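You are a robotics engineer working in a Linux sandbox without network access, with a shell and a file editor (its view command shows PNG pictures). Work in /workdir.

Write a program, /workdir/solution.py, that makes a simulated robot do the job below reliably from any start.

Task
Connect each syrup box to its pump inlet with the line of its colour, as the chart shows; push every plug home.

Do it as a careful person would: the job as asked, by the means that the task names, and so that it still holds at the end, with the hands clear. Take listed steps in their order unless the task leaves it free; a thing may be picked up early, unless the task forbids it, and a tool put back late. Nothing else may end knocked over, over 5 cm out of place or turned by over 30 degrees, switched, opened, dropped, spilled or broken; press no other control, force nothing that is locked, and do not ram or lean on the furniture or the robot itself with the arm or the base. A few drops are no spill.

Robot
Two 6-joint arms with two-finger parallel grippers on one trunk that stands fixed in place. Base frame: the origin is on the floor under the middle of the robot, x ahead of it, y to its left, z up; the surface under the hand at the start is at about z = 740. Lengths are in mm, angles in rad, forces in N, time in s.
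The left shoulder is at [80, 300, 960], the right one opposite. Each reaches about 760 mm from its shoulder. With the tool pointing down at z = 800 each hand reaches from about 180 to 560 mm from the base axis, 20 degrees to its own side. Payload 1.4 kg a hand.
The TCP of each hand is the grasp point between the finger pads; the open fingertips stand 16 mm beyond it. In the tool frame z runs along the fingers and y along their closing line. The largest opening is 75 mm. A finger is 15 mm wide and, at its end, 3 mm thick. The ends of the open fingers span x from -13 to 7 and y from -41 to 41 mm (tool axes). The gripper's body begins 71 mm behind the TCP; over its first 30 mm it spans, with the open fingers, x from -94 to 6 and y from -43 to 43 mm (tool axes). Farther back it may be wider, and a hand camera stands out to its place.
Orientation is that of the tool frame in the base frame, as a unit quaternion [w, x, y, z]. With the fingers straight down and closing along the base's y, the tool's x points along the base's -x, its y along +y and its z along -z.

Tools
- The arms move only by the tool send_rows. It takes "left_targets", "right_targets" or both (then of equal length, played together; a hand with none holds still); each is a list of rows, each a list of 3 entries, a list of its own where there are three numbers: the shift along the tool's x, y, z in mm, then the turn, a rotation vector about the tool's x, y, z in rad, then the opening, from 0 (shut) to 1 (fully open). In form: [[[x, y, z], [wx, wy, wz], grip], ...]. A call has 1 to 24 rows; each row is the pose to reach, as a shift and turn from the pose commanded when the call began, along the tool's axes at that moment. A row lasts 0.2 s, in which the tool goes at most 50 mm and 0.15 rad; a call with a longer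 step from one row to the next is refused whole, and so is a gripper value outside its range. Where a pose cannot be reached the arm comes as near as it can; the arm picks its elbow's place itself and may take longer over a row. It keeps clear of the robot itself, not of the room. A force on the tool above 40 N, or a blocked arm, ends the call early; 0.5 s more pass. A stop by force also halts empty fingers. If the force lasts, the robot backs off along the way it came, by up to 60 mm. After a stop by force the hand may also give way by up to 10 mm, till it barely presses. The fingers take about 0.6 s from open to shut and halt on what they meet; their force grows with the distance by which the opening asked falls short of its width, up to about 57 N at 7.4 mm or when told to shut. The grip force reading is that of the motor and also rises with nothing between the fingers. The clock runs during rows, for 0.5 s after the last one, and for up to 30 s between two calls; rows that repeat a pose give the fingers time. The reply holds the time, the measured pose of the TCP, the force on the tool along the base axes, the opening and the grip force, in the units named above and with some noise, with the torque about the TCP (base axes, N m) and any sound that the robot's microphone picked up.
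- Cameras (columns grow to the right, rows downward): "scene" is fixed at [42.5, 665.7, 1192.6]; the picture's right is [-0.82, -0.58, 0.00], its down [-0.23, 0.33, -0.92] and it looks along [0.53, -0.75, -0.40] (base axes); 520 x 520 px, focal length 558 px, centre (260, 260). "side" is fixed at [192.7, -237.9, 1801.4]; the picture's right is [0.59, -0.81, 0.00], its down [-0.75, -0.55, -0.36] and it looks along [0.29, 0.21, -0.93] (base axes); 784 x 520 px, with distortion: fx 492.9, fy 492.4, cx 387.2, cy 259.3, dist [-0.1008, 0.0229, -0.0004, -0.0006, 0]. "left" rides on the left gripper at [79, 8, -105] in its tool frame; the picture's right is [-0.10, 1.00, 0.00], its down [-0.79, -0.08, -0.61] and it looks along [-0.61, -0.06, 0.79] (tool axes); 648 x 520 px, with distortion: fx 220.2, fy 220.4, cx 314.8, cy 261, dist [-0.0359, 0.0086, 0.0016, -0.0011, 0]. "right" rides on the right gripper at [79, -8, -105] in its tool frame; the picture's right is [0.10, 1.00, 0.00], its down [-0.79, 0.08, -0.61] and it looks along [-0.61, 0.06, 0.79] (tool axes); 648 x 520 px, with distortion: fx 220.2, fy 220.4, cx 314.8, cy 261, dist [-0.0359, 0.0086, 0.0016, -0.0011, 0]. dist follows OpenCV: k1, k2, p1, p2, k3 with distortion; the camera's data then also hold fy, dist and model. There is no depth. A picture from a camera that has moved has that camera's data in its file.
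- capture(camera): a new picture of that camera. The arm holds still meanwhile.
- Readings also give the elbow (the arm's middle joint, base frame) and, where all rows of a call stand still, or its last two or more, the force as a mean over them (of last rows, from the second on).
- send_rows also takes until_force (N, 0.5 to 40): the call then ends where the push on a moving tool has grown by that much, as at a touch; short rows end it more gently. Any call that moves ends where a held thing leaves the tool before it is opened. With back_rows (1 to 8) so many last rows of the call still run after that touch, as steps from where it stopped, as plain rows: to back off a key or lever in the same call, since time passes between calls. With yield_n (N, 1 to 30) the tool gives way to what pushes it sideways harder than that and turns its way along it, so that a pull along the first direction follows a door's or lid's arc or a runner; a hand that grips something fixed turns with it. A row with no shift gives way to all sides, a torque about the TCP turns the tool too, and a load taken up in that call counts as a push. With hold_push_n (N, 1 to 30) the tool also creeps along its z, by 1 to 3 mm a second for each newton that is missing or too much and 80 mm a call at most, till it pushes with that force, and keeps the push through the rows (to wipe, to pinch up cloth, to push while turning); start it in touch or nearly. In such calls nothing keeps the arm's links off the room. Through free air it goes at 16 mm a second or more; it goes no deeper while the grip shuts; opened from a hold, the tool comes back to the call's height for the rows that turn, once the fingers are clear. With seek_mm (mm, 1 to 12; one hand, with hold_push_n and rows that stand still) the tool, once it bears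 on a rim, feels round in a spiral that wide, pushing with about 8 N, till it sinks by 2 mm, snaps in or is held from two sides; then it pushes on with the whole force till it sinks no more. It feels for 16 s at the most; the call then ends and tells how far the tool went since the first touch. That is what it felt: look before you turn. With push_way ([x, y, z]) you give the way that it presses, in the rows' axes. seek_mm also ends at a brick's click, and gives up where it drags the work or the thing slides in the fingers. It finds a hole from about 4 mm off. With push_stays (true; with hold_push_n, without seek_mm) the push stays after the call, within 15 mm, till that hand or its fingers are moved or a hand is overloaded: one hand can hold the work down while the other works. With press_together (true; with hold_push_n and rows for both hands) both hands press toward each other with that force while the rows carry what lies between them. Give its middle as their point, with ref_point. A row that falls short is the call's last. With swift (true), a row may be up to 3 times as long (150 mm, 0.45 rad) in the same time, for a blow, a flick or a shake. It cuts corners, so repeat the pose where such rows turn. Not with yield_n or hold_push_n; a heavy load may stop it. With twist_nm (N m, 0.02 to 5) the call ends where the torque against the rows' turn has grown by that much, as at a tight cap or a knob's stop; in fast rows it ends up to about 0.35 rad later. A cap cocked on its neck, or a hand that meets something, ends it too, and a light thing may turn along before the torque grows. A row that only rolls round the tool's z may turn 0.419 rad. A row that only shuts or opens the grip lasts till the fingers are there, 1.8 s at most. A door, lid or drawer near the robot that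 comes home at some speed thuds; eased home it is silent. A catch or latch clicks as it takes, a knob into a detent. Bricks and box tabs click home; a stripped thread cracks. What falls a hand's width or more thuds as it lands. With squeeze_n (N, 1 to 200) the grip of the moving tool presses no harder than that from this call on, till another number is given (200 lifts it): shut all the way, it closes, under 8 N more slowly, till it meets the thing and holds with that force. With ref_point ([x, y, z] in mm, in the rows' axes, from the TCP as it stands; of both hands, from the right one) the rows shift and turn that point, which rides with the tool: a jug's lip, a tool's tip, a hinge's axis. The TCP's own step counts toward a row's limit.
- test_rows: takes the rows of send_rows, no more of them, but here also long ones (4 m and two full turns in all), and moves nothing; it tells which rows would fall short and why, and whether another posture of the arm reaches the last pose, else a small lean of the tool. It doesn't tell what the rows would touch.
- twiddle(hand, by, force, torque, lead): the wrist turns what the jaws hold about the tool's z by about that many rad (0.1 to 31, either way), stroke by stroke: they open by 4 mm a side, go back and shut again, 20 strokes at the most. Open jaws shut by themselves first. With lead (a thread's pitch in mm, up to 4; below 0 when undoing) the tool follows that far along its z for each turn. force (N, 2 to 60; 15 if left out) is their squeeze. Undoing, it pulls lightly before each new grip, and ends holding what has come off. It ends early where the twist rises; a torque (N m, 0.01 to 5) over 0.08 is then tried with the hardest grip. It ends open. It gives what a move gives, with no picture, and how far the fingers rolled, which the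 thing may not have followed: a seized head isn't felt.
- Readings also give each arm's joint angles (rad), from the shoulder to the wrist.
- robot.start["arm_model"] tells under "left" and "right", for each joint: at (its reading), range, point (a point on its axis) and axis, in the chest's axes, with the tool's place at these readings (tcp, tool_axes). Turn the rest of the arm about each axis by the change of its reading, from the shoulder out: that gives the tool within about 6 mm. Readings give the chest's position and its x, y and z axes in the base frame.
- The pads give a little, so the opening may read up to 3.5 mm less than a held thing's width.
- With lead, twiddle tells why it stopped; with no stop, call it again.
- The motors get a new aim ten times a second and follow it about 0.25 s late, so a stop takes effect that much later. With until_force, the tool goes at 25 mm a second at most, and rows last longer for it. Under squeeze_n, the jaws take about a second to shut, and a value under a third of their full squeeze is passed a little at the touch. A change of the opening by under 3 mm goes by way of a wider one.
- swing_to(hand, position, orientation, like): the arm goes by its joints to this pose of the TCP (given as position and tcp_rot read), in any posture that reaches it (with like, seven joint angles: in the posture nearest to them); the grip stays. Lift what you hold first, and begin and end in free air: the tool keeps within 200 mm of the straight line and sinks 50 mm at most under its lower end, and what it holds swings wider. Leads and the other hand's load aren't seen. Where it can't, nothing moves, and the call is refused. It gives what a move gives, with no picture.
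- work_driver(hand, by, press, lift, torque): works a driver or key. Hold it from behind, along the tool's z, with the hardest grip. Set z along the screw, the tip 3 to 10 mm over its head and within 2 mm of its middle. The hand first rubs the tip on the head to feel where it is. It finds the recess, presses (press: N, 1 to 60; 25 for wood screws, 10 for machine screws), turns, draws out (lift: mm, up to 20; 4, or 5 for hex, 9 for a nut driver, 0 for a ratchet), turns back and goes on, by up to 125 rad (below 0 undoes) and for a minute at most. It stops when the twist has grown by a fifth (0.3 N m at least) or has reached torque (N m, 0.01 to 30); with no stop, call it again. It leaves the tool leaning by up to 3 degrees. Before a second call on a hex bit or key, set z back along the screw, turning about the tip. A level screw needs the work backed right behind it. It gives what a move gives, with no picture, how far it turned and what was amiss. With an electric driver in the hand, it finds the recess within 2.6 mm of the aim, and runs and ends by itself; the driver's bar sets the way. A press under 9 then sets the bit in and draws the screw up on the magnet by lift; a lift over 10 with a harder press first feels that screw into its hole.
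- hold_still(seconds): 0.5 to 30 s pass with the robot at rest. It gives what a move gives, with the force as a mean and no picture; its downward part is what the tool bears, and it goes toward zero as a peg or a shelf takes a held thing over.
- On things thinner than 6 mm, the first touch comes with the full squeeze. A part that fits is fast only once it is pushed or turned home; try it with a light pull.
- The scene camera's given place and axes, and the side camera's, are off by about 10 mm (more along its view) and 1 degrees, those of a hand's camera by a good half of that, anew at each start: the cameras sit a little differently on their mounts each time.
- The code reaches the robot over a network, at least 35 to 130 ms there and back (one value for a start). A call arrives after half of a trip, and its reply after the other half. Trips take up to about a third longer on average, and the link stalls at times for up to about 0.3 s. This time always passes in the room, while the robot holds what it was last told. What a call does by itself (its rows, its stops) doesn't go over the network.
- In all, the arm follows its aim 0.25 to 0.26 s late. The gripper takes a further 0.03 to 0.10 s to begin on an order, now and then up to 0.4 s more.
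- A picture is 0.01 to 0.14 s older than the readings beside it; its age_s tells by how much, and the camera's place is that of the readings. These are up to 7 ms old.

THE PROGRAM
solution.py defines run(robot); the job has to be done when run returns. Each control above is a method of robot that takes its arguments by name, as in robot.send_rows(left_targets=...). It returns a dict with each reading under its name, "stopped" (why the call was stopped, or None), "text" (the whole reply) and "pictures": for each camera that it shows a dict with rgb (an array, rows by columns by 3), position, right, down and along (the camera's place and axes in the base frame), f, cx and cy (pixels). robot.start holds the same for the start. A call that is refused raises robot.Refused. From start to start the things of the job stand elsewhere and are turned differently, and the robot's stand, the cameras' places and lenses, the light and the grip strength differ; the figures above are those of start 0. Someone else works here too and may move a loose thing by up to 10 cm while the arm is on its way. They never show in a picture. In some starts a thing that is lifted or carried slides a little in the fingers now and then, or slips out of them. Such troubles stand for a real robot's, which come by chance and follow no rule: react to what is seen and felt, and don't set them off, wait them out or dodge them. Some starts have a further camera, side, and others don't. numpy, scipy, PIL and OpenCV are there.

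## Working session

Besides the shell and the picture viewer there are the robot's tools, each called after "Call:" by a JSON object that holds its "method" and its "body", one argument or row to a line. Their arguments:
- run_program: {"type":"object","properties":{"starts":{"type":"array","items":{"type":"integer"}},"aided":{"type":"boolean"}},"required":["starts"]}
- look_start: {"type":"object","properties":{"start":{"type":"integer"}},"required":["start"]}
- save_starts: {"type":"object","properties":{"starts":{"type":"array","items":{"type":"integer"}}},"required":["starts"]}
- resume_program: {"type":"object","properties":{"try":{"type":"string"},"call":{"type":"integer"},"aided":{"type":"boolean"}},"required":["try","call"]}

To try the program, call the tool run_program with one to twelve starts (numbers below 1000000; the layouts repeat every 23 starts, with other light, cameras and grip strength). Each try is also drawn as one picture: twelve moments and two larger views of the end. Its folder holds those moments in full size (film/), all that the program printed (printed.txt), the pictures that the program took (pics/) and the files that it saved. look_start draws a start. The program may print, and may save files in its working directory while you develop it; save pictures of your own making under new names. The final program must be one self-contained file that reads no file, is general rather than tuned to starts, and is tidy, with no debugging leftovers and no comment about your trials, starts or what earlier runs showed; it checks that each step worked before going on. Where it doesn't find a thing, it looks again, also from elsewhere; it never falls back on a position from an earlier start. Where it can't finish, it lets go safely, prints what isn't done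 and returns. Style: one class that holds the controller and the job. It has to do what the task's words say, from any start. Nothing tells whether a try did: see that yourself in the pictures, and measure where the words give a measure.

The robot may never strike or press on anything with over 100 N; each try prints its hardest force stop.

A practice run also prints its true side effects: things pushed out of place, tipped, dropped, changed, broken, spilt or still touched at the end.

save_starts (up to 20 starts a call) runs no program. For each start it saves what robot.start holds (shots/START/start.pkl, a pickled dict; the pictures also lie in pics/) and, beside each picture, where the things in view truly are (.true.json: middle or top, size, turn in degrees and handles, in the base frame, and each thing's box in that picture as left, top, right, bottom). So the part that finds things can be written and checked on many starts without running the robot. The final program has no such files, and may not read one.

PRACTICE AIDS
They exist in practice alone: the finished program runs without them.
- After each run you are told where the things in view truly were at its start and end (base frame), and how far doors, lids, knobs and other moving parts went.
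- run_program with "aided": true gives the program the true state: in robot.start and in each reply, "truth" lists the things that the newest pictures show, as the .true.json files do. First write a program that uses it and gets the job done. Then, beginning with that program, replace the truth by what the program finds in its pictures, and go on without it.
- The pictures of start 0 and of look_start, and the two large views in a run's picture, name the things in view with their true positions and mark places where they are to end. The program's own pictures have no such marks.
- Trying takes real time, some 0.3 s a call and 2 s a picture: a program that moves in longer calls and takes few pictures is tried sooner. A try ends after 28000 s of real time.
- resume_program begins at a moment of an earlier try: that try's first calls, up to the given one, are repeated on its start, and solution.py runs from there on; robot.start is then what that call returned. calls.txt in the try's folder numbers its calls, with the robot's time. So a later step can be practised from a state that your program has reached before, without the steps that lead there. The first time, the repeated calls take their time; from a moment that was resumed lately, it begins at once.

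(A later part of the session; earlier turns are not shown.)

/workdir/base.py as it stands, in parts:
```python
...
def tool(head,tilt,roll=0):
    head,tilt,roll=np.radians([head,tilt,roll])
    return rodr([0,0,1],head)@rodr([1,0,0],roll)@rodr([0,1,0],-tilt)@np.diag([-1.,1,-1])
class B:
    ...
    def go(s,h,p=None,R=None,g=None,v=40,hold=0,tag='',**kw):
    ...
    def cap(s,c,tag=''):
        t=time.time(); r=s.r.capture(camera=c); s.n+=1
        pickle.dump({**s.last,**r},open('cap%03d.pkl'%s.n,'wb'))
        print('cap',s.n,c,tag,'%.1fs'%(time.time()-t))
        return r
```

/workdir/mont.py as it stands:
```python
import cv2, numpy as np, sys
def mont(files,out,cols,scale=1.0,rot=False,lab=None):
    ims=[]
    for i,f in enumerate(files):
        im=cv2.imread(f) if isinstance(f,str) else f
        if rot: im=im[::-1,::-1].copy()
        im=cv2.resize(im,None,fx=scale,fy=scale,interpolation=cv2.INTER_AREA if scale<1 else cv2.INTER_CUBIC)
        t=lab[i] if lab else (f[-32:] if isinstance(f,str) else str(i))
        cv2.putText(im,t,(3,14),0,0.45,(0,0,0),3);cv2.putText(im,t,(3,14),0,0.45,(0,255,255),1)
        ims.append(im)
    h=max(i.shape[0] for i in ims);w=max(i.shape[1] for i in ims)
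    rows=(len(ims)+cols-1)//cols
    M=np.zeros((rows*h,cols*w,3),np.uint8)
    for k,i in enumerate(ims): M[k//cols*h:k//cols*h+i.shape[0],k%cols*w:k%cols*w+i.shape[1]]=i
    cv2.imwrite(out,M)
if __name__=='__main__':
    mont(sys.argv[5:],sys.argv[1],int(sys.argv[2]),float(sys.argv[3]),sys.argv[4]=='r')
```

View /workdir/tmp/a.jpg

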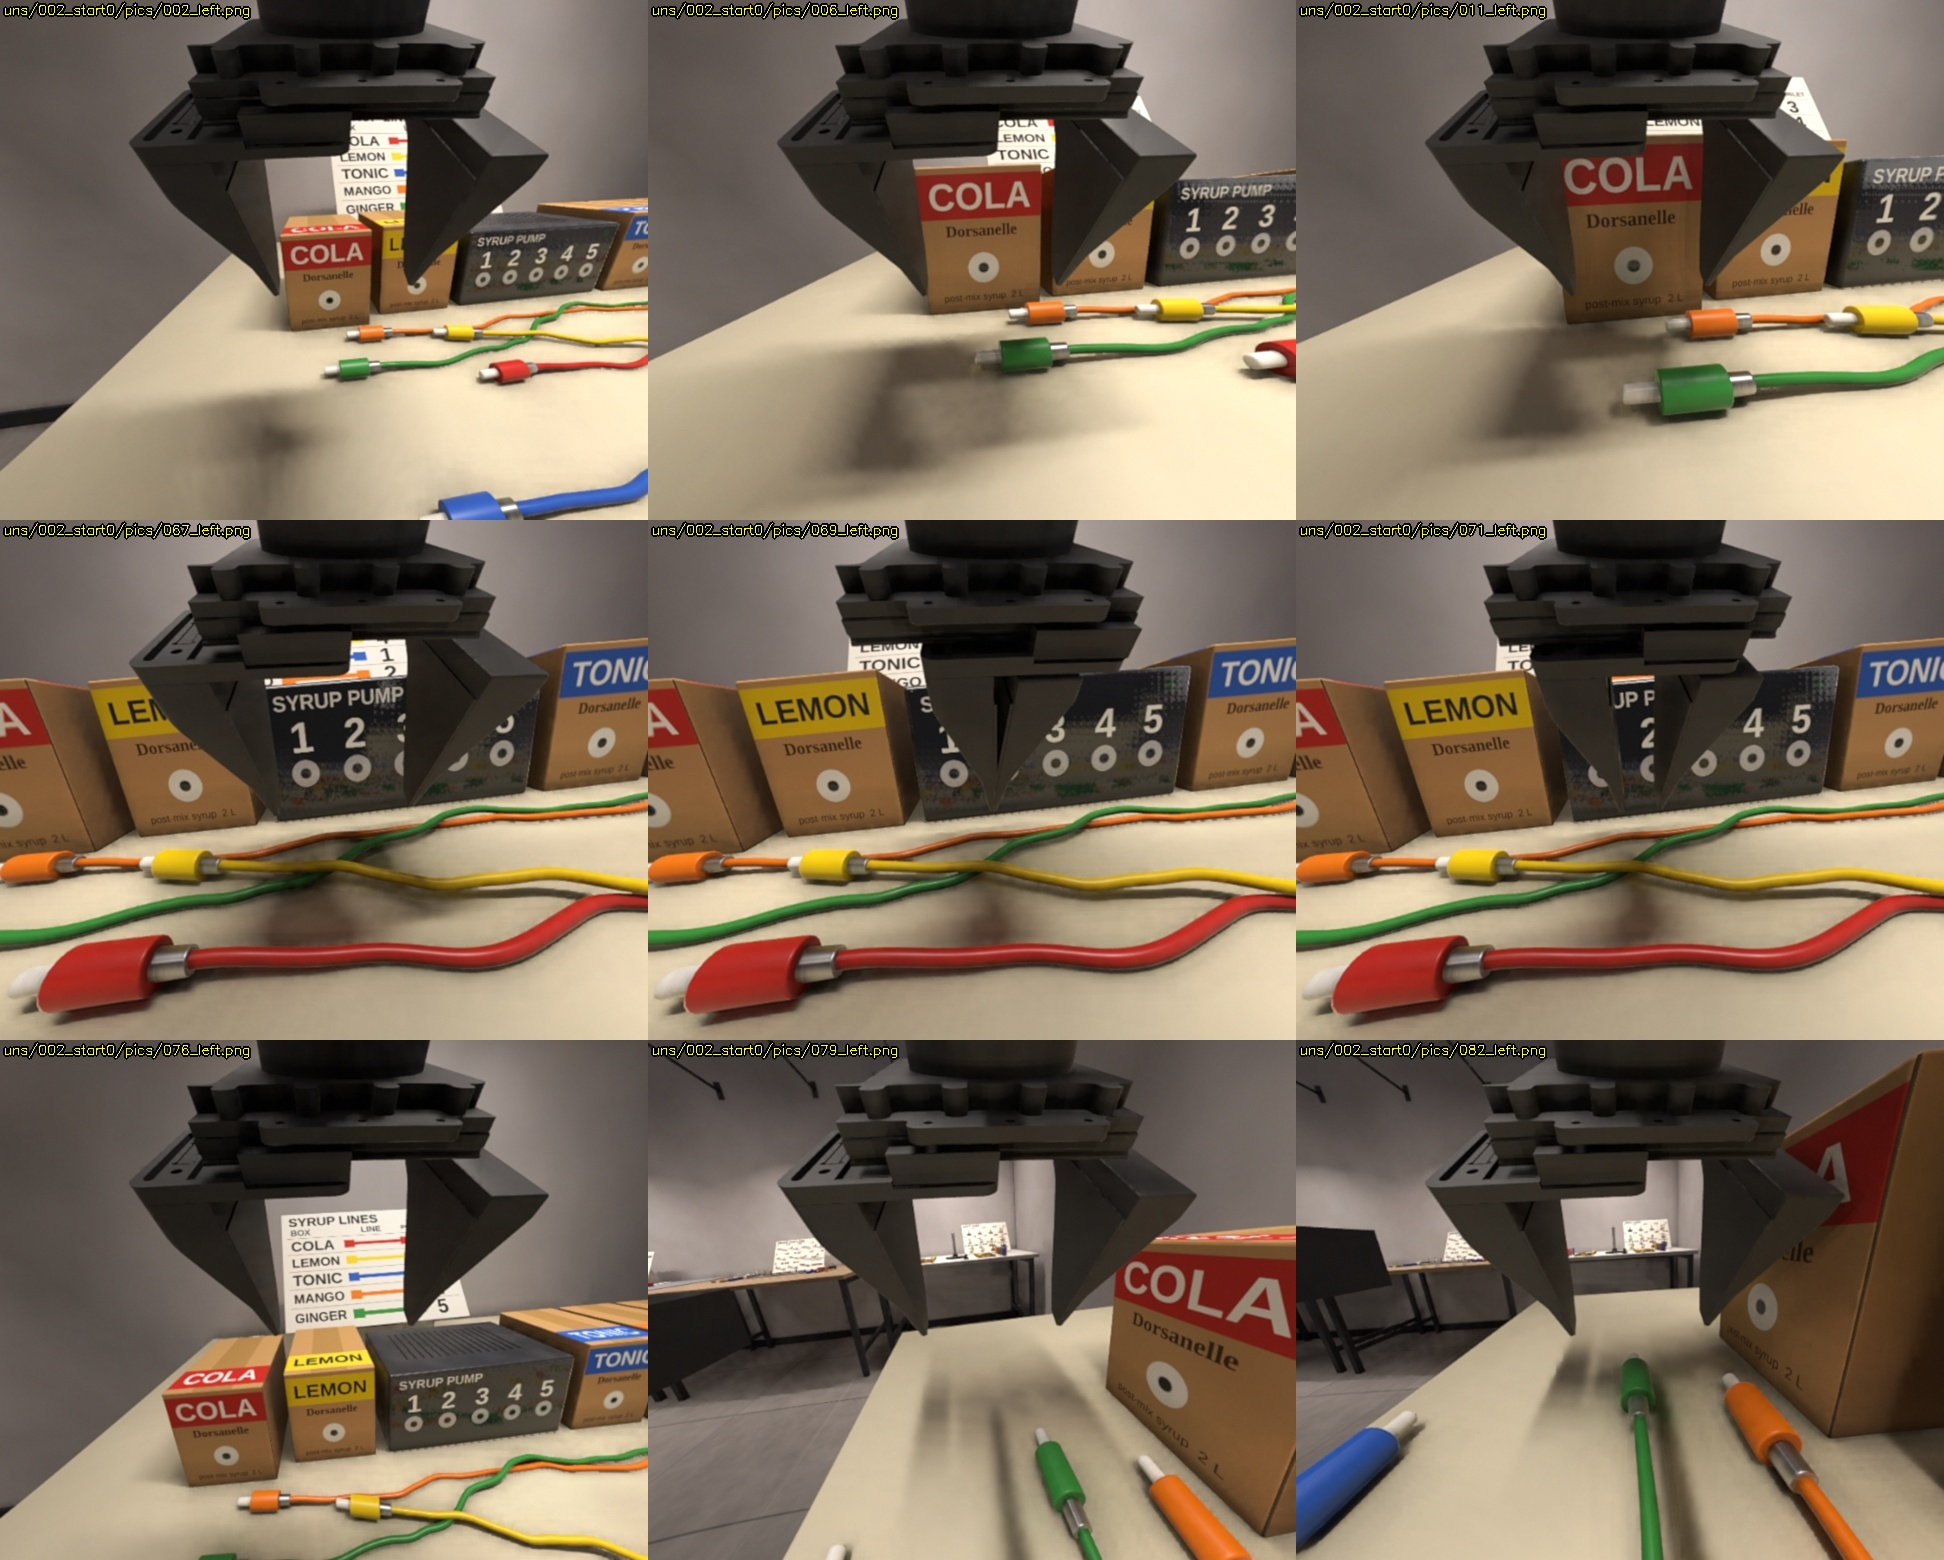

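View /workdir/tmp/b.jpg

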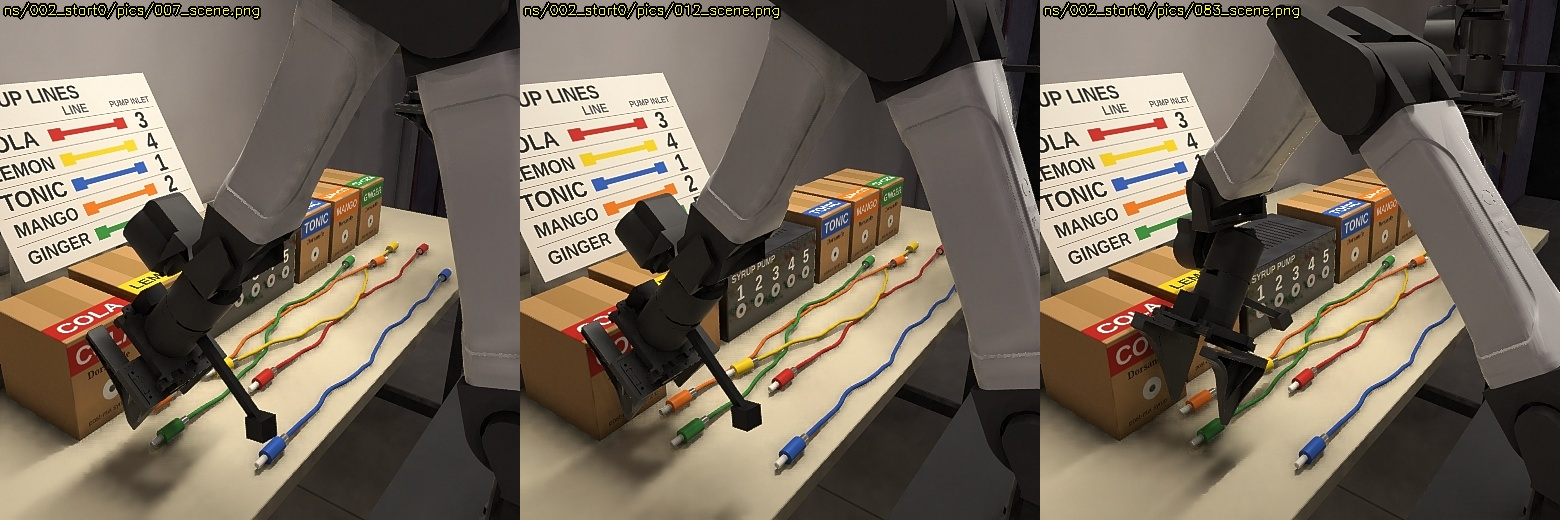

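```bash
cd /workdir && python3 -c "
import json,pickle,glob
for t in json.load(open('shots/3/pics/000_side.true.json'))['things'][-1:]: print(t)
for f in sorted(glob.glob('runs/002_start0/cap*.pkl')):
    d=pickle.load(open(f,'rb')); print(f,len(d['truth']),[ (t['name'],t.get('centre')) for t in d['truth'] if 'line' not in t['name'] and 'plug' not in t['name']], list(d['pictures']))
for i in range(20):
    s=pickle.load(open(f'shots/{i}/start.pkl','rb'))
    print(i,[(s['pictures'][c]['f'],s['pictures'][c]['cx'],s['pictures'][c]['cy'],list(s['pictures'][c].get('dist',[0]))[:1]) for c in ('left','right','scene')])
import cv2
from mont import mont
a=cv2.imread('runs/002_start0/pics/006_left.png')[::-1,::-1]
b=cv2.imread('runs/002_start0/pics/076_left.png')[::-1,::-1]
mont([a[150:330,250:410].copy(),b[270:450,360:600].copy()],'tmp/a.png',2,4.0)
"
```

```text
{'name': 'syrup pump unit', 'centre': [620.0, -38.0, 800.0], 'size': [250.0, 150.0, 120.0], 'yaw': -90.0, 'tilt': 0, 'foot_top_z': [740.0, 860.0], 'box': [395, 194, 479, 296]}
runs/002_start0/cap001.pkl 16 [('cola syrup box', [600.0, 290.0, 807.0])] ['left']
runs/002_start0/cap002.pkl 16 [('cola syrup box', [600.0, 290.0, 807.0])] ['left']
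runs/002_start0/cap003.pkl 16 [('cola syrup box', [600.0, 290.0, 807.0])] ['scene']
runs/002_start0/cap004.pkl 16 [('cola syrup box', [600.0, 290.0, 807.0])] ['left']
runs/002_start0/cap005.pkl 16 [('cola syrup box', [600.0, 290.0, 807.0])] ['scene']
runs/002_start0/cap006.pkl 16 [('syrup pump unit', [620.0, -38.0, 800.0])] ['left']
runs/002_start0/cap007.pkl 16 [('syrup pump unit', [620.0, -38.0, 800.0])] ['left']
runs/002_start0/cap008.pkl 16 [('syrup pump unit', [620.0, -38.0, 800.0])] ['left']
runs/002_start0/cap009.pkl 16 [('syrup pump unit', [620.0, -38.0, 800.0])] ['left']
runs/002_start0/cap010.pkl 16 [('lemon syrup box', [620.0, 160.0, 807.0])] ['left']
runs/002_start0/cap011.pkl 16 [('cola syrup box', [600.0, 290.0, 807.0])] ['left']
runs/002_start0/cap012.pkl 16 [('cola syrup box', [600.0, 290.0, 807.0])] ['left']
runs/002_start0/cap013.pkl 16 [('cola syrup box', [600.0, 290.0, 807.0])] ['scene']
0 [(220.2, 314.8, 261.0, [np.float64(-0.0359)]), (220.2, 314.8, 261.0, [np.float64(-0.0359)]), (558.2, 260.0, 260.0, [0])]
1 [(220.2, 314.8, 261.0, [np.float64(-0.0359)]), (220.2, 314.8, 261.0, [np.float64(-0.0359)]), (623.0, 260.0, 260.0, [0])]
2 [(220.2, 314.8, 261.0, [np.float64(-0.0359)]), (220.2, 314.8, 261.0, [np.float64(-0.0359)]), (569.8, 260.0, 260.0, [0])]
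3 [(220.2, 314.8, 261.0, [np.float64(-0.0359)]), (220.2, 314.8, 261.0, [np.float64(-0.0359)]), (590.3, 260.0, 260.0, [0])]
4 [(220.2, 314.8, 261.0, [np.float64(-0.0359)]), (220.2, 314.8, 261.0, [np.float64(-0.0359)]), (519.8, 260.0, 260.0, [0])]
5 [(220.2, 314.8, 261.0, [np.float64(-0.0359)]), (220.2, 314.8, 261.0, [np.float64(-0.0359)]), (478.4, 260.0, 260.0, [0])]
6 [(220.2, 314.8, 261.0, [np.float64(-0.0359)]), (220.2, 314.8, 261.0, [np.float64(-0.0359)]), (714.3, 260.0, 260.0, [0])]
7 [(220.2, 314.8, 261.0, [np.float64(-0.0359)]), (220.2, 314.8, 261.0, [np.float64(-0.0359)]), (563.2, 260.0, 260.0, [0])]
8 [(220.2, 314.8, 261.0, [np.float64(-0.0359)]), (220.2, 314.8, 261.0, [np.float64(-0.0359)]), (714.3, 260.0, 260.0, [0])]
9 [(220.2, 314.8, 261.0, [np.float64(-0.0359)]), (220.2, 314.8, 261.0, [np.float64(-0.0359)]), (714.3, 260.0, 260.0, [0])]
10 [(220.2, 314.8, 261.0, [np.float64(-0.0359)]), (220.2, 314.8, 261.0, [np.float64(-0.0359)]), (510.4, 260.0, 260.0, [0])]
11 [(220.2, 314.8, 261.0, [np.float64(-0.0359)]), (220.2, 314.8, 261.0, [np.float64(-0.0359)]), (714.3, 260.0, 260.0, [0])]
12 [(220.2, 314.8, 261.0, [np.float64(-0.0359)]), (220.2, 314.8, 261.0, [np.float64(-0.0359)]), (500.4, 260.0, 260.0, [0])]
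13 [(220.2, 314.8, 261.0, [np.float64(-0.0359)]), (220.2, 314.8, 261.0, [np.float64(-0.0359)]), (489.5, 260.0, 260.0, [0])]
14 [(220.2, 314.8, 261.0, [np.float64(-0.0359)]), (220.2, 314.8, 261.0, [np.float64(-0.0359)]), (529.0, 260.0, 260.0, [0])]
15 [(220.2, 314.8, 261.0, [np.float64(-0.0359)]), (220.2, 314.8, 261.0, [np.float64(-0.0359)]), (487.4, 260.0, 260.0, [0])]
16 [(220.2, 314.8, 261.0, [np.float64(-0.0359)]), (220.2, 314.8, 261.0, [np.float64(-0.0359)]), (714.3, 260.0, 260.0, [0])]
17 [(220.2, 314.8, 261.0, [np.float64(-0.0359)]), (220.2, 314.8, 261.0, [np.float64(-0.0359)]), (593.6, 260.0, 260.0, [0])]
18 [(220.2, 314.8, 261.0, [np.float64(-0.0359)]), (220.2, 314.8, 261.0, [np.float64(-0.0359)]), (599.0, 260.0, 260.0, [0])]
19 [(220.2, 314.8, 261.0, [np.float64(-0.0359)]), (220.2, 314.8, 261.0, [np.float64(-0.0359)]), (416.4, 260.0, 260.0, [0])]
```

View /workdir/tmp/a.png

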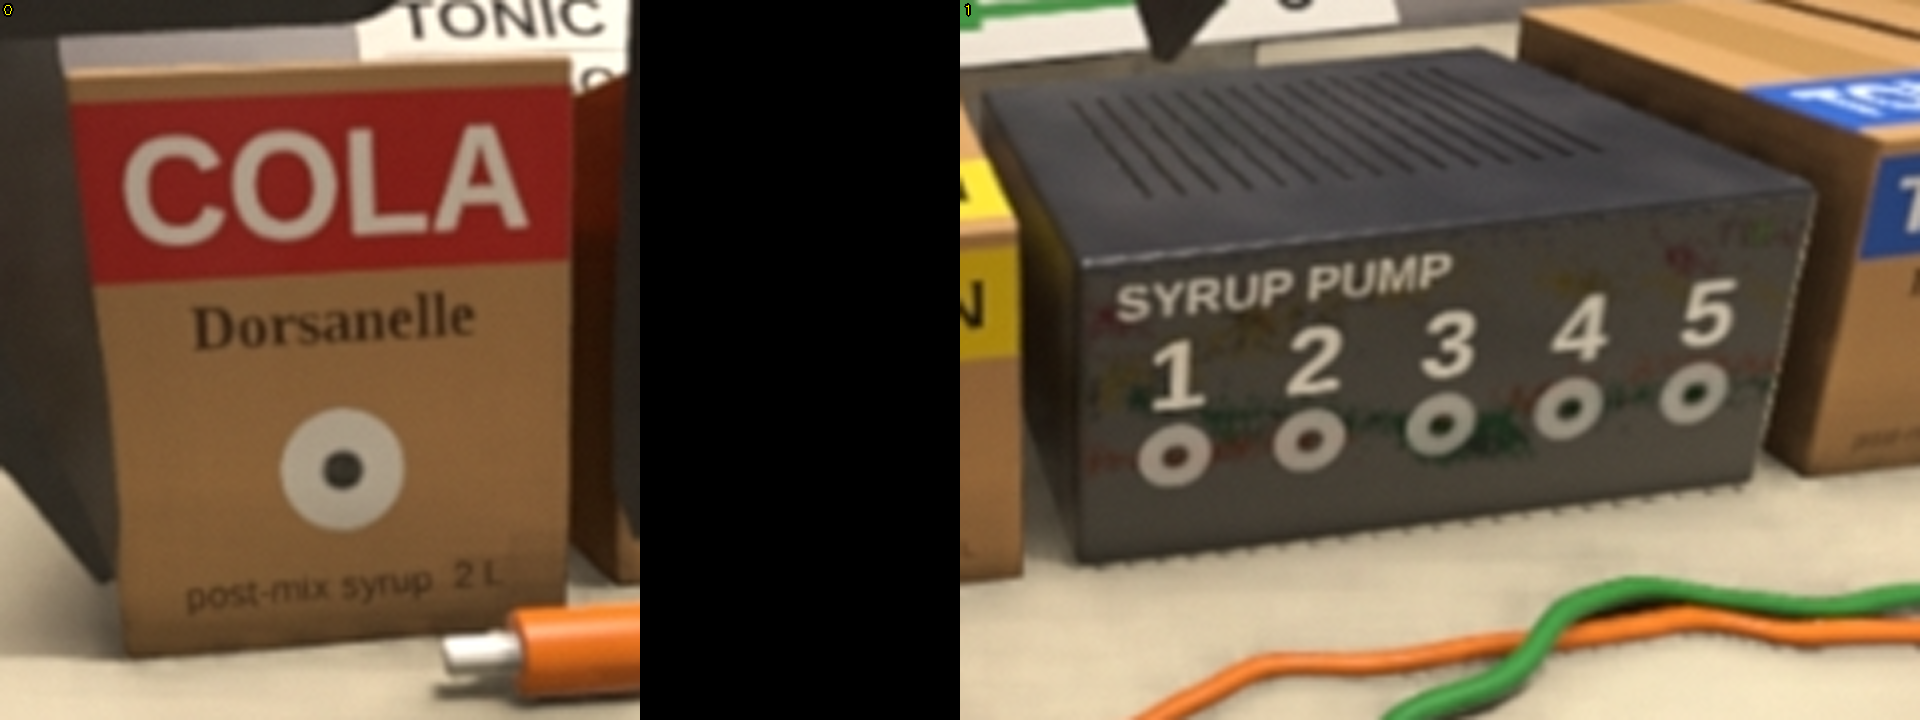

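```bash
cd /workdir && cat > cam.py <<'E'
import numpy as np, cv2, pickle, json
from scipy.spatial.transform import Rotation as Rot
np.set_printoptions(precision=2,suppress=True,linewidth=200)
class Cam:
    def __init__(s,p,flip=True):
        s.rgb=np.ascontiguousarray(p['rgb'][::-1,::-1]) if flip else p['rgb']
        H,W=s.rgb.shape[:2]
        d=np.array(p.get('dist',np.zeros(5)),float)
        s.R=np.c_[p['right'],p['down'],p['along']].astype(float); u,_,v=np.linalg.svd(s.R); s.R=u@v
        s.p=np.array(p['position'],float)
        cx,cy=p['cx'],p['cy']
        if flip: s.R=s.R*[-1,-1,1]; cx,cy=W-1-cx,H-1-cy; d=d*[1,1,-1,-1,1]
        s.K=np.array([[p['f'],0,cx],[0,p.get('fy',p['f']),cy],[0,0,1]]); s.d=d
    def proj(s,X):
        X=(np.asarray(X,float)-s.p)@s.R
        x,y=X[...,0]/X[...,2],X[...,1]/X[...,2]; r=x*x+y*y; k1,k2,p1,p2,k3=s.d
        g=1+k1*r+k2*r*r
        return np.stack([s.K[0,0]*(x*g+2*p1*x*y+p2*(r+2*x*x))+s.K[0,2],s.K[1,1]*(y*g+p1*(r+2*y*y)+2*p2*x*y)+s.K[1,2]],-1)
    def ray(s,uv):
        n=cv2.undistortPoints(np.array(uv,float).reshape(-1,1,2),s.K,s.d).reshape(-1,2)
        return np.c_[n,np.ones(len(n))]@s.R.T
    def pnp(s,X,uv):
        from scipy.optimize import least_squares
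        R0,p0=s.R.copy(),s.p.copy()
        def f(v):
            s.R=Rot.from_rotvec(v[3:]).as_matrix()@R0; s.p=p0+v[:3]
            return (s.proj(X)-uv).ravel()
        r=least_squares(f,np.zeros(6),x_scale=[1,1,1,.005,.005,.005]); e=f(r.x)
        return r.x[:3],np.degrees(r.x[3:]),e
def load(f):
    if f.endswith('.png'):
        p=json.load(open(f[:-4]+'.json')); p['rgb']=cv2.imread(f)[:,:,::-1]
        return Cam(p,'left' in f or 'right' in f)
    d=pickle.load(open(f,'rb')); c=list(d['pictures'])[0]; k=Cam(d['pictures'][c],c in('left','right')); k.data=d; k.hand=c
    return k
E
python3 -c "
from cam import *
from mont import mont
a=load('runs/002_start0/pics/006_left.png')
uv=(np.array([[69,74],[572,59],[566,628],[128,656]])+.5)/4-.5+[250,150]
print(a.pnp(np.array([[525,345,875],[525,235,875],[525,235,740],[525,345,740.]]),uv))
b=load('runs/002_start0/pics/076_left.png')
uv=(np.array([[1082,262],[1814,184],[1749,480],[1079,561],[983,90],[1481,48]])-[960,0]+.5)/4-.5+[360,270]
print(b.pnp(np.array([[545,87.5,860],[545,-162.5,860],[545,-162.5,740],[545,87.5,740.],[695,87.5,860],[695,-162.5,860]]),uv))
def rect(c,x,y0,y1,z0,z1,s=5):
    Y,Z=np.meshgrid(np.arange(y0,y1,-1/s),np.arange(z1,z0,-1/s))
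    m=c.proj(np.stack([0*Y+x,Y,Z],-1)).astype('f4')
    return cv2.remap(c.rgb[:,:,::-1],m,None,cv2.INTER_CUBIC)
mont([rect(a,525,350,230,730,880),rect(b,545,92.5,-167.5,730,880)],'tmp/a.jpg',2)
"
```

```text
(array([12.75,  5.78, -2.17]), array([-1.28, -0.59,  0.6 ]), array([ 0.21,  0.32,  0.17, -0.27, -0.1 , -0.23, -0.33,  0.16]))
(array([6.35, 9.79, 0.12]), array([0.14, 0.61, 0.03]), array([-0.31, -0.3 , -0.57,  0.27,  0.11,  0.61,  0.52,  0.47,  0.56, -0.48, -0.14, -0.9 ]))
```

View /workdir/tmp/a.jpg

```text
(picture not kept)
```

```bash
cd /workdir && cat base.py > solution.py; cat >> solution.py <<'E'
def run(robot):
    b=B(robot)
    log=[]
    for h,s in (('left',1),('right',-1)):
        b.go(h,[330,s*400,1000],tool(0,0))
    for h,s in (('left',1),('right',-1)):
        b.go(h,[360,s*480,880],tool(s*60,-10))
        for g in (0.0,0.24,0.5,1.0):
            b.go(h,g=g,hold=4); b.cap(h,'grip')
    for h,s in (('left',1),('right',-1)):
        for x,y,z,hd,t,r in [(400,300,830,0,35,0),(400,300,900,0,35,0),(400,300,830,0,35,0),(400,300,800,0,35,0),(400,300,830,0,35,0),(400,260,830,0,35,0),(400,300,830,0,35,0),(400,340,830,0,35,0),(400,300,830,0,35,0),
                         (420,150,820,0,35,0),(420,0,820,0,35,0),(420,-80,820,0,35,0),(350,100,950,0,20,0),(350,200,830,-70,35,0),(350,300,830,-60,35,20),(350,250,830,45,35,0),(380,100,850,-20,10,0),(380,200,850,0,35,35),(380,200,850,0,35,-35),(350,50,830,-70,35,0)]:
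            b.go(h,[x,s*y,z],tool(s*hd,t,s*r),hold=1); b.cap(h,'kin')
        b.go(h,[350,s*300,950],tool(0,20))
        b.go(h,[250,s*500,1000],tool(s*30,0))
E
```

```text
(no output)
```

Call:
{"method": "run_program", "body": {
  "starts": [0,5,9],
  "aided": true
}}

```text
start 0: the program ran to its end; ended at 104 s after 104 calls; force stops 0; side effects: none; picture: runs/003_start0/film.png
truly, at the start (base frame, mm): red line middle [415.0, -178.0, 744.0]; red plug middle [417.0, 124.0, 749.0], turned 179.0 degrees; red plug middle [415.0, -480.0, 749.0], turned 0.0 degrees; yellow line middle [448.0, -157.0, 747.0]; yellow plug middle [480.0, 135.0, 749.0], turned -13.0 degrees; yellow plug middle [472.0, -451.0, 749.0], turned -180.0 degrees; blue line middle [329.0, -71.0, 744.0]; blue plug middle [328.0, 231.0, 749.0], turned 8.0 degrees; blue plug middle [330.0, -373.0, 749.0], turned 3.0 degrees; orange line middle [494.0, -58.0, 744.0]; orange plug middle [497.0, 243.0, 749.0], turned 2.0 degrees; orange plug middle [463.0, -357.0, 749.0], turned -26.0 degrees; green line middle [480.0, -22.0, 745.0]; green plug middle [445.0, 275.0, 749.0], turned -1.0 degrees; green plug middle [512.0, -319.0, 749.0], turned -174.0 degrees; cola syrup box middle [600.0, 290.0, 807.0], turned -90.0 degrees
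truly, at the end (base frame, mm): red line middle [415.0, -178.0, 744.0]; red plug middle [417.0, 124.0, 749.0], turned 179.0 degrees; red plug middle [415.0, -480.0, 749.0], turned 0.0 degrees; yellow line middle [448.0, -157.0, 747.0]; yellow plug middle [480.0, 135.0, 749.0], turned -13.0 degrees; yellow plug middle [472.0, -451.0, 749.0], turned -180.0 degrees; blue line middle [329.0, -71.0, 744.0]; blue plug middle [328.0, 231.0, 749.0], turned 8.0 degrees; blue plug middle [330.0, -373.0, 749.0], turned 3.0 degrees; orange line middle [494.0, -58.0, 744.0]; orange plug middle [497.0, 243.0, 749.0], turned 2.0 degrees; orange plug middle [463.0, -357.0, 749.0], turned -26.0 degrees; green line middle [480.0, -22.0, 745.0]; green plug middle [445.0, 275.0, 749.0], turned -1.0 degrees; green plug middle [512.0, -319.0, 749.0], turned -174.0 degrees; ginger syrup box middle [620.0, -485.0, 807.0], turned -90.0 degrees
32 right kin 2.2s
 right t=70.3 p [ 396.1 -299.7  822.7] err [-3.9  0.3 -7.3] [ 0.86  0.67 -0.45] F [-0.2, 0.3, -1.8] op 75.0 0.0 None []
cap 33 right kin 2.3s
 right t=71.4 p [ 391.5 -258.4  822. ] err [-8.5  1.6 -8. ] [0.02 1.28 1.45] F [-1.2, -0.9, -1.6] op 75.0 0.1 None []
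cap 34 right kin 2.3s
 right t=72.4 p [ 393.7 -300.2  822.1] err [-6.3 -0.2 -7.9] [-0.31  1.54 -1.3 ] F [-0.1, 0.1, -1.6] op 75.0 0.0 None []
cap 35 right kin 2.5s
 right t=73.4 p [ 391.5 -340.6  822.4] err [-8.5 -0.6 -7.6] [-0.17  1.28 -1.37] F [-0.9, -0.5, -1.3] op 75.0 0.0 None []
cap 36 right kin 1.8s
 right t=74.5 p [ 394.  -297.6  822.2] err [-6.   2.4 -7.8] [0.17 1.39 1.37] F [0.4, 0.0, -1.6] op 75.0 0.2 None []
cap 37 right kin 2.0s
 right t=76.1 p [ 419.4 -147.7  822.8] err [-0.6  2.3  2.8] [ 0.53 -0.53  1.37] F [-2.3, -1.2, -0.1] op 75.0 0.2 None []
cap 38 right kin 1.7s
 right t=77.8 p [417.2   0.4 824.9] err [-2.8  0.4  4.9] [ 1.04 -0.17  1.29] F [-2.8, -2.7, 0.2] op 75.0 0.0 None []
cap 39 right kin 2.8s
 right t=79.0 p [416.4  82.9 827.2] err [-3.6  2.9  7.2] [ 1.25 -0.17  1.36] F [-2.7, -3.7, 0.0] op 75.0 0.0 None []
cap 40 right kin 1.9s
 right t=81.1 p [358.9 -96.1 951.6] err [8.9 3.9 1.6] [ 0.4  -1.56 -0.98] F [1.8, 1.3, 1.6] op 75.0 0.1 None []
cap 41 right kin 1.7s
 right t=83.8 p [ 355.  -200.8  835.1] err [ 5.  -0.8  5.1] [-0.73 -0.28 -1.49] F [-0.1, 0.2, 0.8] op 75.0 0.1 None []
cap 42 right kin 3.0s
 right t=85.2 p [ 348.  -296.   826.4] err [-2.   4.  -3.6] [1.28 1.87 0.05] F [2.6, -0.2, -1.1] op 75.0 0.1 None []
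cap 43 right kin 1.9s
 right t=88.9 p [ 346.9 -250.8  829.4] err [-3.1 -0.8 -0.6] [0.57 0.28 1.06] F [-1.7, -1.8, -0.8] op 75.0 0.0 None []
cap 44 right kin 2.3s
 right t=91.5 p [ 381.3 -103.3  852. ] err [ 1.3 -3.3  2. ] [ 0.01 -1.4  -1.53] F [-3.1, -2.4, 0.0] op 75.0 0.0 None []
cap 45 right kin 1.8s
 right t=93.6 p [ 376.5 -201.3  842.5] err [-3.5 -1.3 -7.5] [-0.18  2.5   0.49] F [2.6, 1.4, -0.7] op 75.0 0.0 None []
cap 46 right kin 1.7s
 right t=96.2 p [ 383.4 -201.8  853.5] err [ 3.4 -1.8  3.5] [-1.67 -0.72 -0.07] F [0.5, 0.6, 1.6] op 75.0 0.1 None []
cap 47 right kin 2.5s
 right t=99.1 p [347.1 -49.5 832.7] err [-2.9  0.5  2.7] [ 1.29  0.13 -0.9 ] F [-1.7, -2.5, -1.0] op 75.0 0.1 None []
cap 48 right kin 1.9s
 right t=101.8 p [ 346.9 -296.   941.5] err [-3.1  4.  -8.5] [0.19 1.   1.55] F [-0.1, 0.2, -1.4] op 75.0 0.1 None []
 right t=103.5 p [ 255.1 -498.9  999. ] err [ 5.1  1.1 -1. ] [-0.73 -1.82 -0.85] F [-1.6, 1.4, -2.2] op 75.0 0.0 None []

start 5: the program ran to its end; ended at 104 s after 104 calls; force stops 0; side effects: none; picture: runs/003_start5/film.png
truly, at the start (base frame, mm): red line middle [395.0, -163.0, 744.0]; red plug middle [366.0, 138.0, 749.0], turned -175.0 degrees; red plug middle [426.0, -463.0, 749.0], turned 6.0 degrees; yellow line middle [443.0, -70.0, 744.0]; yellow plug middle [438.0, 232.0, 749.0], turned 1.0 degrees; yellow plug middle [446.0, -372.0, 749.0], turned -180.0 degrees; blue line middle [283.0, -40.0, 744.0]; blue plug middle [280.0, 262.0, 749.0], turned 8.0 degrees; blue plug middle [287.0, -342.0, 749.0], turned 3.0 degrees; orange line middle [408.0, 7.0, 744.0]; orange plug middle [399.0, 309.0, 749.0], turned 2.0 degrees; orange plug middle [413.0, -295.0, 749.0], turned -179.0 degrees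; green line middle [333.0, 9.0, 744.0]; green plug middle [331.0, 311.0, 749.0], turned -180.0 degrees; green plug middle [337.0, -293.0, 749.0], turned 1.0 degrees; tonic syrup box middle [570.0, -185.0, 807.0], turned -90.0 degrees
truly, at the end (base frame, mm): red line middle [395.0, -163.0, 744.0]; red plug middle [366.0, 138.0, 749.0], turned -175.0 degrees; red plug middle [426.0, -463.0, 749.0], turned 6.0 degrees; yellow line middle [443.0, -70.0, 744.0]; yellow plug middle [438.0, 232.0, 749.0], turned 1.0 degrees; yellow plug middle [446.0, -372.0, 749.0], turned -180.0 degrees; blue line middle [283.0, -40.0, 744.0]; blue plug middle [280.0, 262.0, 749.0], turned 8.0 degrees; blue plug middle [287.0, -342.0, 749.0], turned 3.0 degrees; orange line middle [408.0, 7.0, 744.0]; orange plug middle [399.0, 309.0, 749.0], turned 2.0 degrees; orange plug middle [413.0, -295.0, 749.0], turned -179.0 degrees; green line middle [333.0, 9.0, 744.0]; green plug middle [337.0, -293.0, 749.0], turned 1.0 degrees; ginger syrup box middle [570.0, -435.0, 807.0], turned -90.0 degrees; cola syrup box middle [546.0, 342.0, 807.0], turned -89.0 degrees
ht kin 1.7s
 right t=71.4 p [ 397.9 -298.4  824.6] err [-2.1  1.6 -5.4] [ 0.68  0.2  -0.26] F [-0.5, -0.1, -1.8] op 74.9 0.0 None []
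cap 33 right kin 1.7s
 right t=72.4 p [ 396.3 -257.6  826.5] err [-3.7  2.4 -3.5] [0.17 0.31 1.38] F [-1.6, -0.2, -1.5] op 74.9 0.0 None []
cap 34 right kin 2.7s
 right t=73.4 p [ 398.6 -300.7  826. ] err [-1.4 -0.7 -4. ] [-0.13  0.45 -1.12] F [0.7, 0.2, -1.4] op 74.9 0.1 None []
cap 35 right kin 1.8s
 right t=74.5 p [ 396.7 -340.2  826.1] err [-3.3 -0.2 -3.9] [-0.24  0.31 -1.16] F [-2.4, 0.3, -0.3] op 74.9 0.0 None []
cap 36 right kin 1.7s
 right t=75.5 p [ 399.1 -297.4  826.4] err [-0.9  2.6 -3.6] [0.2  0.45 1.26] F [-0.1, -0.7, -1.1] op 74.9 0.2 None []
cap 37 right kin 1.9s
 right t=77.2 p [ 417.3 -148.5  823.8] err [-2.7  1.5  3.8] [ 0.64 -0.53  1.4 ] F [-2.3, -1.3, -0.8] op 74.9 0.1 None []
cap 38 right kin 1.8s
 right t=78.8 p [418.9   3.3 825.4] err [-1.1  3.3  5.4] [ 1.14 -0.28  1.32] F [-2.5, -2.9, -0.1] op 74.9 0.1 None []
cap 39 right kin 2.2s
 right t=80.0 p [417.3  85.2 829.9] err [-2.7  5.2  9.9] [ 1.47 -0.28  1.43] F [-2.4, -2.9, 0.7] op 74.9 0.0 None []
cap 40 right kin 1.8s
 right t=82.0 p [356.3 -95.1 949. ] err [ 6.3  4.9 -1. ] [ 0.61 -1.2  -0.82] F [0.6, 2.8, 0.3] op 74.9 0.0 None []
cap 41 right kin 1.7s
 right t=84.7 p [ 350.7 -199.5  834.4] err [0.7 0.5 4.4] [-0.56  0.24 -1.31] F [0.2, 1.0, 1.2] op 74.9 0.0 None []
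cap 42 right kin 2.4s
 right t=86.1 p [ 348.1 -294.6  826.5] err [-1.9  5.4 -3.5] [ 1.01  1.73 -0.12] F [1.8, 0.0, -0.1] op 74.9 0.0 None []
cap 43 right kin 1.9s
 right t=89.7 p [ 347.7 -250.6  829.3] err [-2.3 -0.6 -0.7] [0.62 0.1  1.07] F [-2.2, -1.9, -0.5] op 74.9 0.1 None []
cap 44 right kin 2.3s
 right t=92.4 p [ 381.4 -101.8  854. ] err [ 1.4 -1.8  4. ] [ 0.34 -1.34 -1.39] F [-2.0, -1.3, -0.4] op 74.9 0.1 None []
cap 45 right kin 1.7s
 right t=94.5 p [ 378.6 -198.7  843.9] err [-1.4  1.3 -6.1] [-0.2   2.43  0.62] F [2.6, 1.5, -0.5] op 74.9 0.0 None []
cap 46 right kin 1.7s
 right t=97.1 p [ 383.1 -201.1  852.9] err [ 3.1 -1.1  2.9] [-1.46 -0.46  0.2 ] F [0.4, 0.1, 0.4] op 74.9 0.1 None []
cap 47 right kin 2.0s
 right t=100.0 p [348.3 -50.1 831.2] err [-1.7 -0.1  1.2] [ 1.49  0.23 -0.78] F [-2.5, -2.2, 0.6] op 74.9 0.0 None []
cap 48 right kin 1.9s
 right t=102.4 p [ 353.5 -295.6  941.6] err [ 3.5  4.4 -8.4] [ 0.36 -0.28  1.93] F [0.0, 0.2, -2.2] op 74.9 0.1 None []
 right t=104.2 p [ 254.9 -500.4  996.3] err [ 4.9 -0.4 -3.7] [-0.78 -1.57 -0.74] F [-2.4, 2.4, -1.8] op 74.9 0.1 None []

start 9: the program ran to its end; ended at 104 s after 104 calls; force stops 0; side effects: none; picture: runs/003_start9/film.png
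truly, at the start (base frame, mm): red line middle [455.0, -146.0, 744.0]; red plug middle [410.0, 152.0, 749.0], turned -173.0 degrees; red plug middle [498.0, -444.0, 749.0], turned 5.0 degrees; yellow line middle [479.0, -93.0, 747.0]; yellow plug middle [521.0, 207.0, 749.0], turned -12.0 degrees; yellow plug middle [453.0, -393.0, 749.0], turned 171.0 degrees; blue line middle [334.0, -20.0, 744.0]; blue plug middle [345.0, 281.0, 749.0], turned 5.0 degrees; blue plug middle [323.0, -322.0, 749.0], turned 0.0 degrees; orange line middle [490.0, 37.0, 744.0]; orange plug middle [460.0, 338.0, 749.0], turned 5.0 degrees; orange plug middle [517.0, -263.0, 749.0], turned -175.0 degrees; green line middle [366.0, -118.0, 744.0]; green plug middle [367.0, 185.0, 749.0], turned 179.0 degrees; green plug middle [367.0, -419.0, 749.0], turned 1.0 degrees; tonic syrup box middle [620.0, -185.0, 807.0], turned -90.0 degrees
truly, at the end (base frame, mm): red line middle [455.0, -146.0, 744.0]; red plug middle [410.0, 152.0, 749.0], turned -173.0 degrees; red plug middle [498.0, -444.0, 749.0], turned 5.0 degrees; yellow line middle [479.0, -93.0, 747.0]; yellow plug middle [521.0, 207.0, 749.0], turned -12.0 degrees; yellow plug middle [453.0, -393.0, 749.0], turned 171.0 degrees; blue line middle [334.0, -20.0, 744.0]; blue plug middle [345.0, 281.0, 749.0], turned 5.0 degrees; blue plug middle [323.0, -322.0, 749.0], turned 0.0 degrees; orange line middle [490.0, 37.0, 744.0]; orange plug middle [460.0, 338.0, 749.0], turned 5.0 degrees; orange plug middle [517.0, -263.0, 749.0], turned -175.0 degrees; green line middle [366.0, -118.0, 744.0]; green plug middle [367.0, 185.0, 749.0], turned 179.0 degrees; green plug middle [367.0, -419.0, 749.0], turned 1.0 degrees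; ginger syrup box middle [620.0, -435.0, 807.0], turned -90.0 degrees

cap 32 right kin 2.2s
 right t=71.2 p [ 397.2 -298.8  821.9] err [-2.8  1.2 -8.1] [ 0.79  0.45 -0.23] F [-0.2, 0.4, -1.6] op 75.0 0.1 None []
cap 33 right kin 1.8s
 right t=72.2 p [ 397.1 -258.2  824.4] err [-2.9  1.8 -5.6] [0.35 0.45 1.19] F [-1.6, -1.1, -1.3] op 75.0 0.0 None []
cap 34 right kin 2.5s
 right t=73.2 p [ 399.  -301.4  824.5] err [-1.  -1.4 -5.5] [-0.27  0.56 -1.05] F [-0.3, 0.7, -2.3] op 75.0 0.0 None []
cap 35 right kin 1.9s
 right t=74.2 p [ 397.  -339.7  825. ] err [-3.   0.3 -5. ] [-0.13  0.56 -1.12] F [-1.5, 0.4, -1.3] op 75.0 0.0 None []
cap 36 right kin 1.8s
 right t=75.2 p [ 399.2 -297.5  824.9] err [-0.8  2.5 -5.1] [0.35 0.81 1.19] F [1.3, 0.3, -1.6] op 75.0 0.1 None []
cap 37 right kin 1.6s
 right t=76.9 p [ 421.  -145.3  823.9] err [1.  4.7 3.9] [ 0.89 -0.64  1.36] F [-2.5, -2.1, 1.1] op 75.0 0.1 None []
cap 38 right kin 1.7s
 right t=78.5 p [421.1   1.8 824.4] err [1.1 1.8 4.4] [ 1.21 -0.38  1.1 ] F [-2.0, -2.1, 0.6] op 75.0 0.0 None []
cap 39 right kin 2.6s
 right t=79.7 p [420.2  82.8 828.9] err [0.2 2.8 8.9] [ 1.54 -0.38  1.21] F [-3.5, -3.9, -0.6] op 75.0 0.1 None []
cap 40 right kin 1.9s
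 right t=81.7 p [354.4 -94.  949.7] err [ 4.4  6.  -0.3] [ 0.33 -1.79 -0.52] F [0.6, 2.0, 0.8] op 75.0 0.0 None []
cap 41 right kin 1.8s
 right t=84.3 p [ 352.3 -200.5  835.8] err [ 2.3 -0.5  5.8] [-0.7  -0.51 -1.05] F [-0.1, 0.8, 1.4] op 75.0 0.1 None []
cap 42 right kin 2.7s
 right t=85.8 p [ 347.5 -294.9  827.9] err [-2.5  5.1 -2.1] [1.28 1.87 0.05] F [2.8, 0.9, -1.0] op 75.0 0.0 None []
cap 43 right kin 1.9s
 right t=89.6 p [ 347.6 -251.   829.6] err [-2.4 -1.  -0.4] [ 0.8  -0.4   0.68] F [-2.0, -3.1, -0.2] op 75.0 0.1 None []
cap 44 right kin 2.2s
 right t=92.2 p [ 381.4 -103.7  853.5] err [ 1.4 -3.7  3.5] [ 0.2  -1.25 -1.28] F [-3.5, -2.9, -0.8] op 75.0 0.0 None []
cap 45 right kin 1.7s
 right t=94.3 p [ 375.8 -201.7  842.6] err [-4.2 -1.7 -7.4] [-0.31  2.81  0.36] F [2.6, 1.8, -0.9] op 75.0 0.1 None []
cap 46 right kin 1.9s
 right t=96.9 p [ 383.6 -200.9  853.7] err [ 3.6 -0.9  3.7] [-1.51 -0.7   0.24] F [0.3, 0.0, 2.4] op 75.0 0.0 None []
cap 47 right kin 2.3s
 right t=99.7 p [349.4 -51.1 832.7] err [-0.6 -1.1  2.7] [ 1.31 -0.21 -0.66] F [-2.2, -2.8, 1.4] op 75.0 0.1 None []
cap 48 right kin 2.1s
 right t=102.2 p [ 352.7 -300.6  942. ] err [ 2.7 -0.6 -8. ] [0.15 0.08 1.77] F [0.6, -0.6, -0.7] op 75.0 0.1 None []
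 right t=103.9 p [ 255.7 -501.1  996.7] err [ 5.7 -1.1 -3.3] [-0.73 -1.82 -0.49] F [-0.7, 1.2, -1.9] op 75.0 0.1 None []
```

```bash
cd /workdir; python3 -c "
from cam import *
from mont import mont
ims=[]
for i in range(1,9):
    c=load('runs/003_start9/cap%03d.pkl'%i)
    ims.append((255*(c.rgb[80:330,110:560,::-1]/255)**0.6).astype('u1'))
mont([ims[i] for i in (0,4,1,5,3,7)],'tmp/a.jpg',2,2.0)
"
```

```text
(no output)
```

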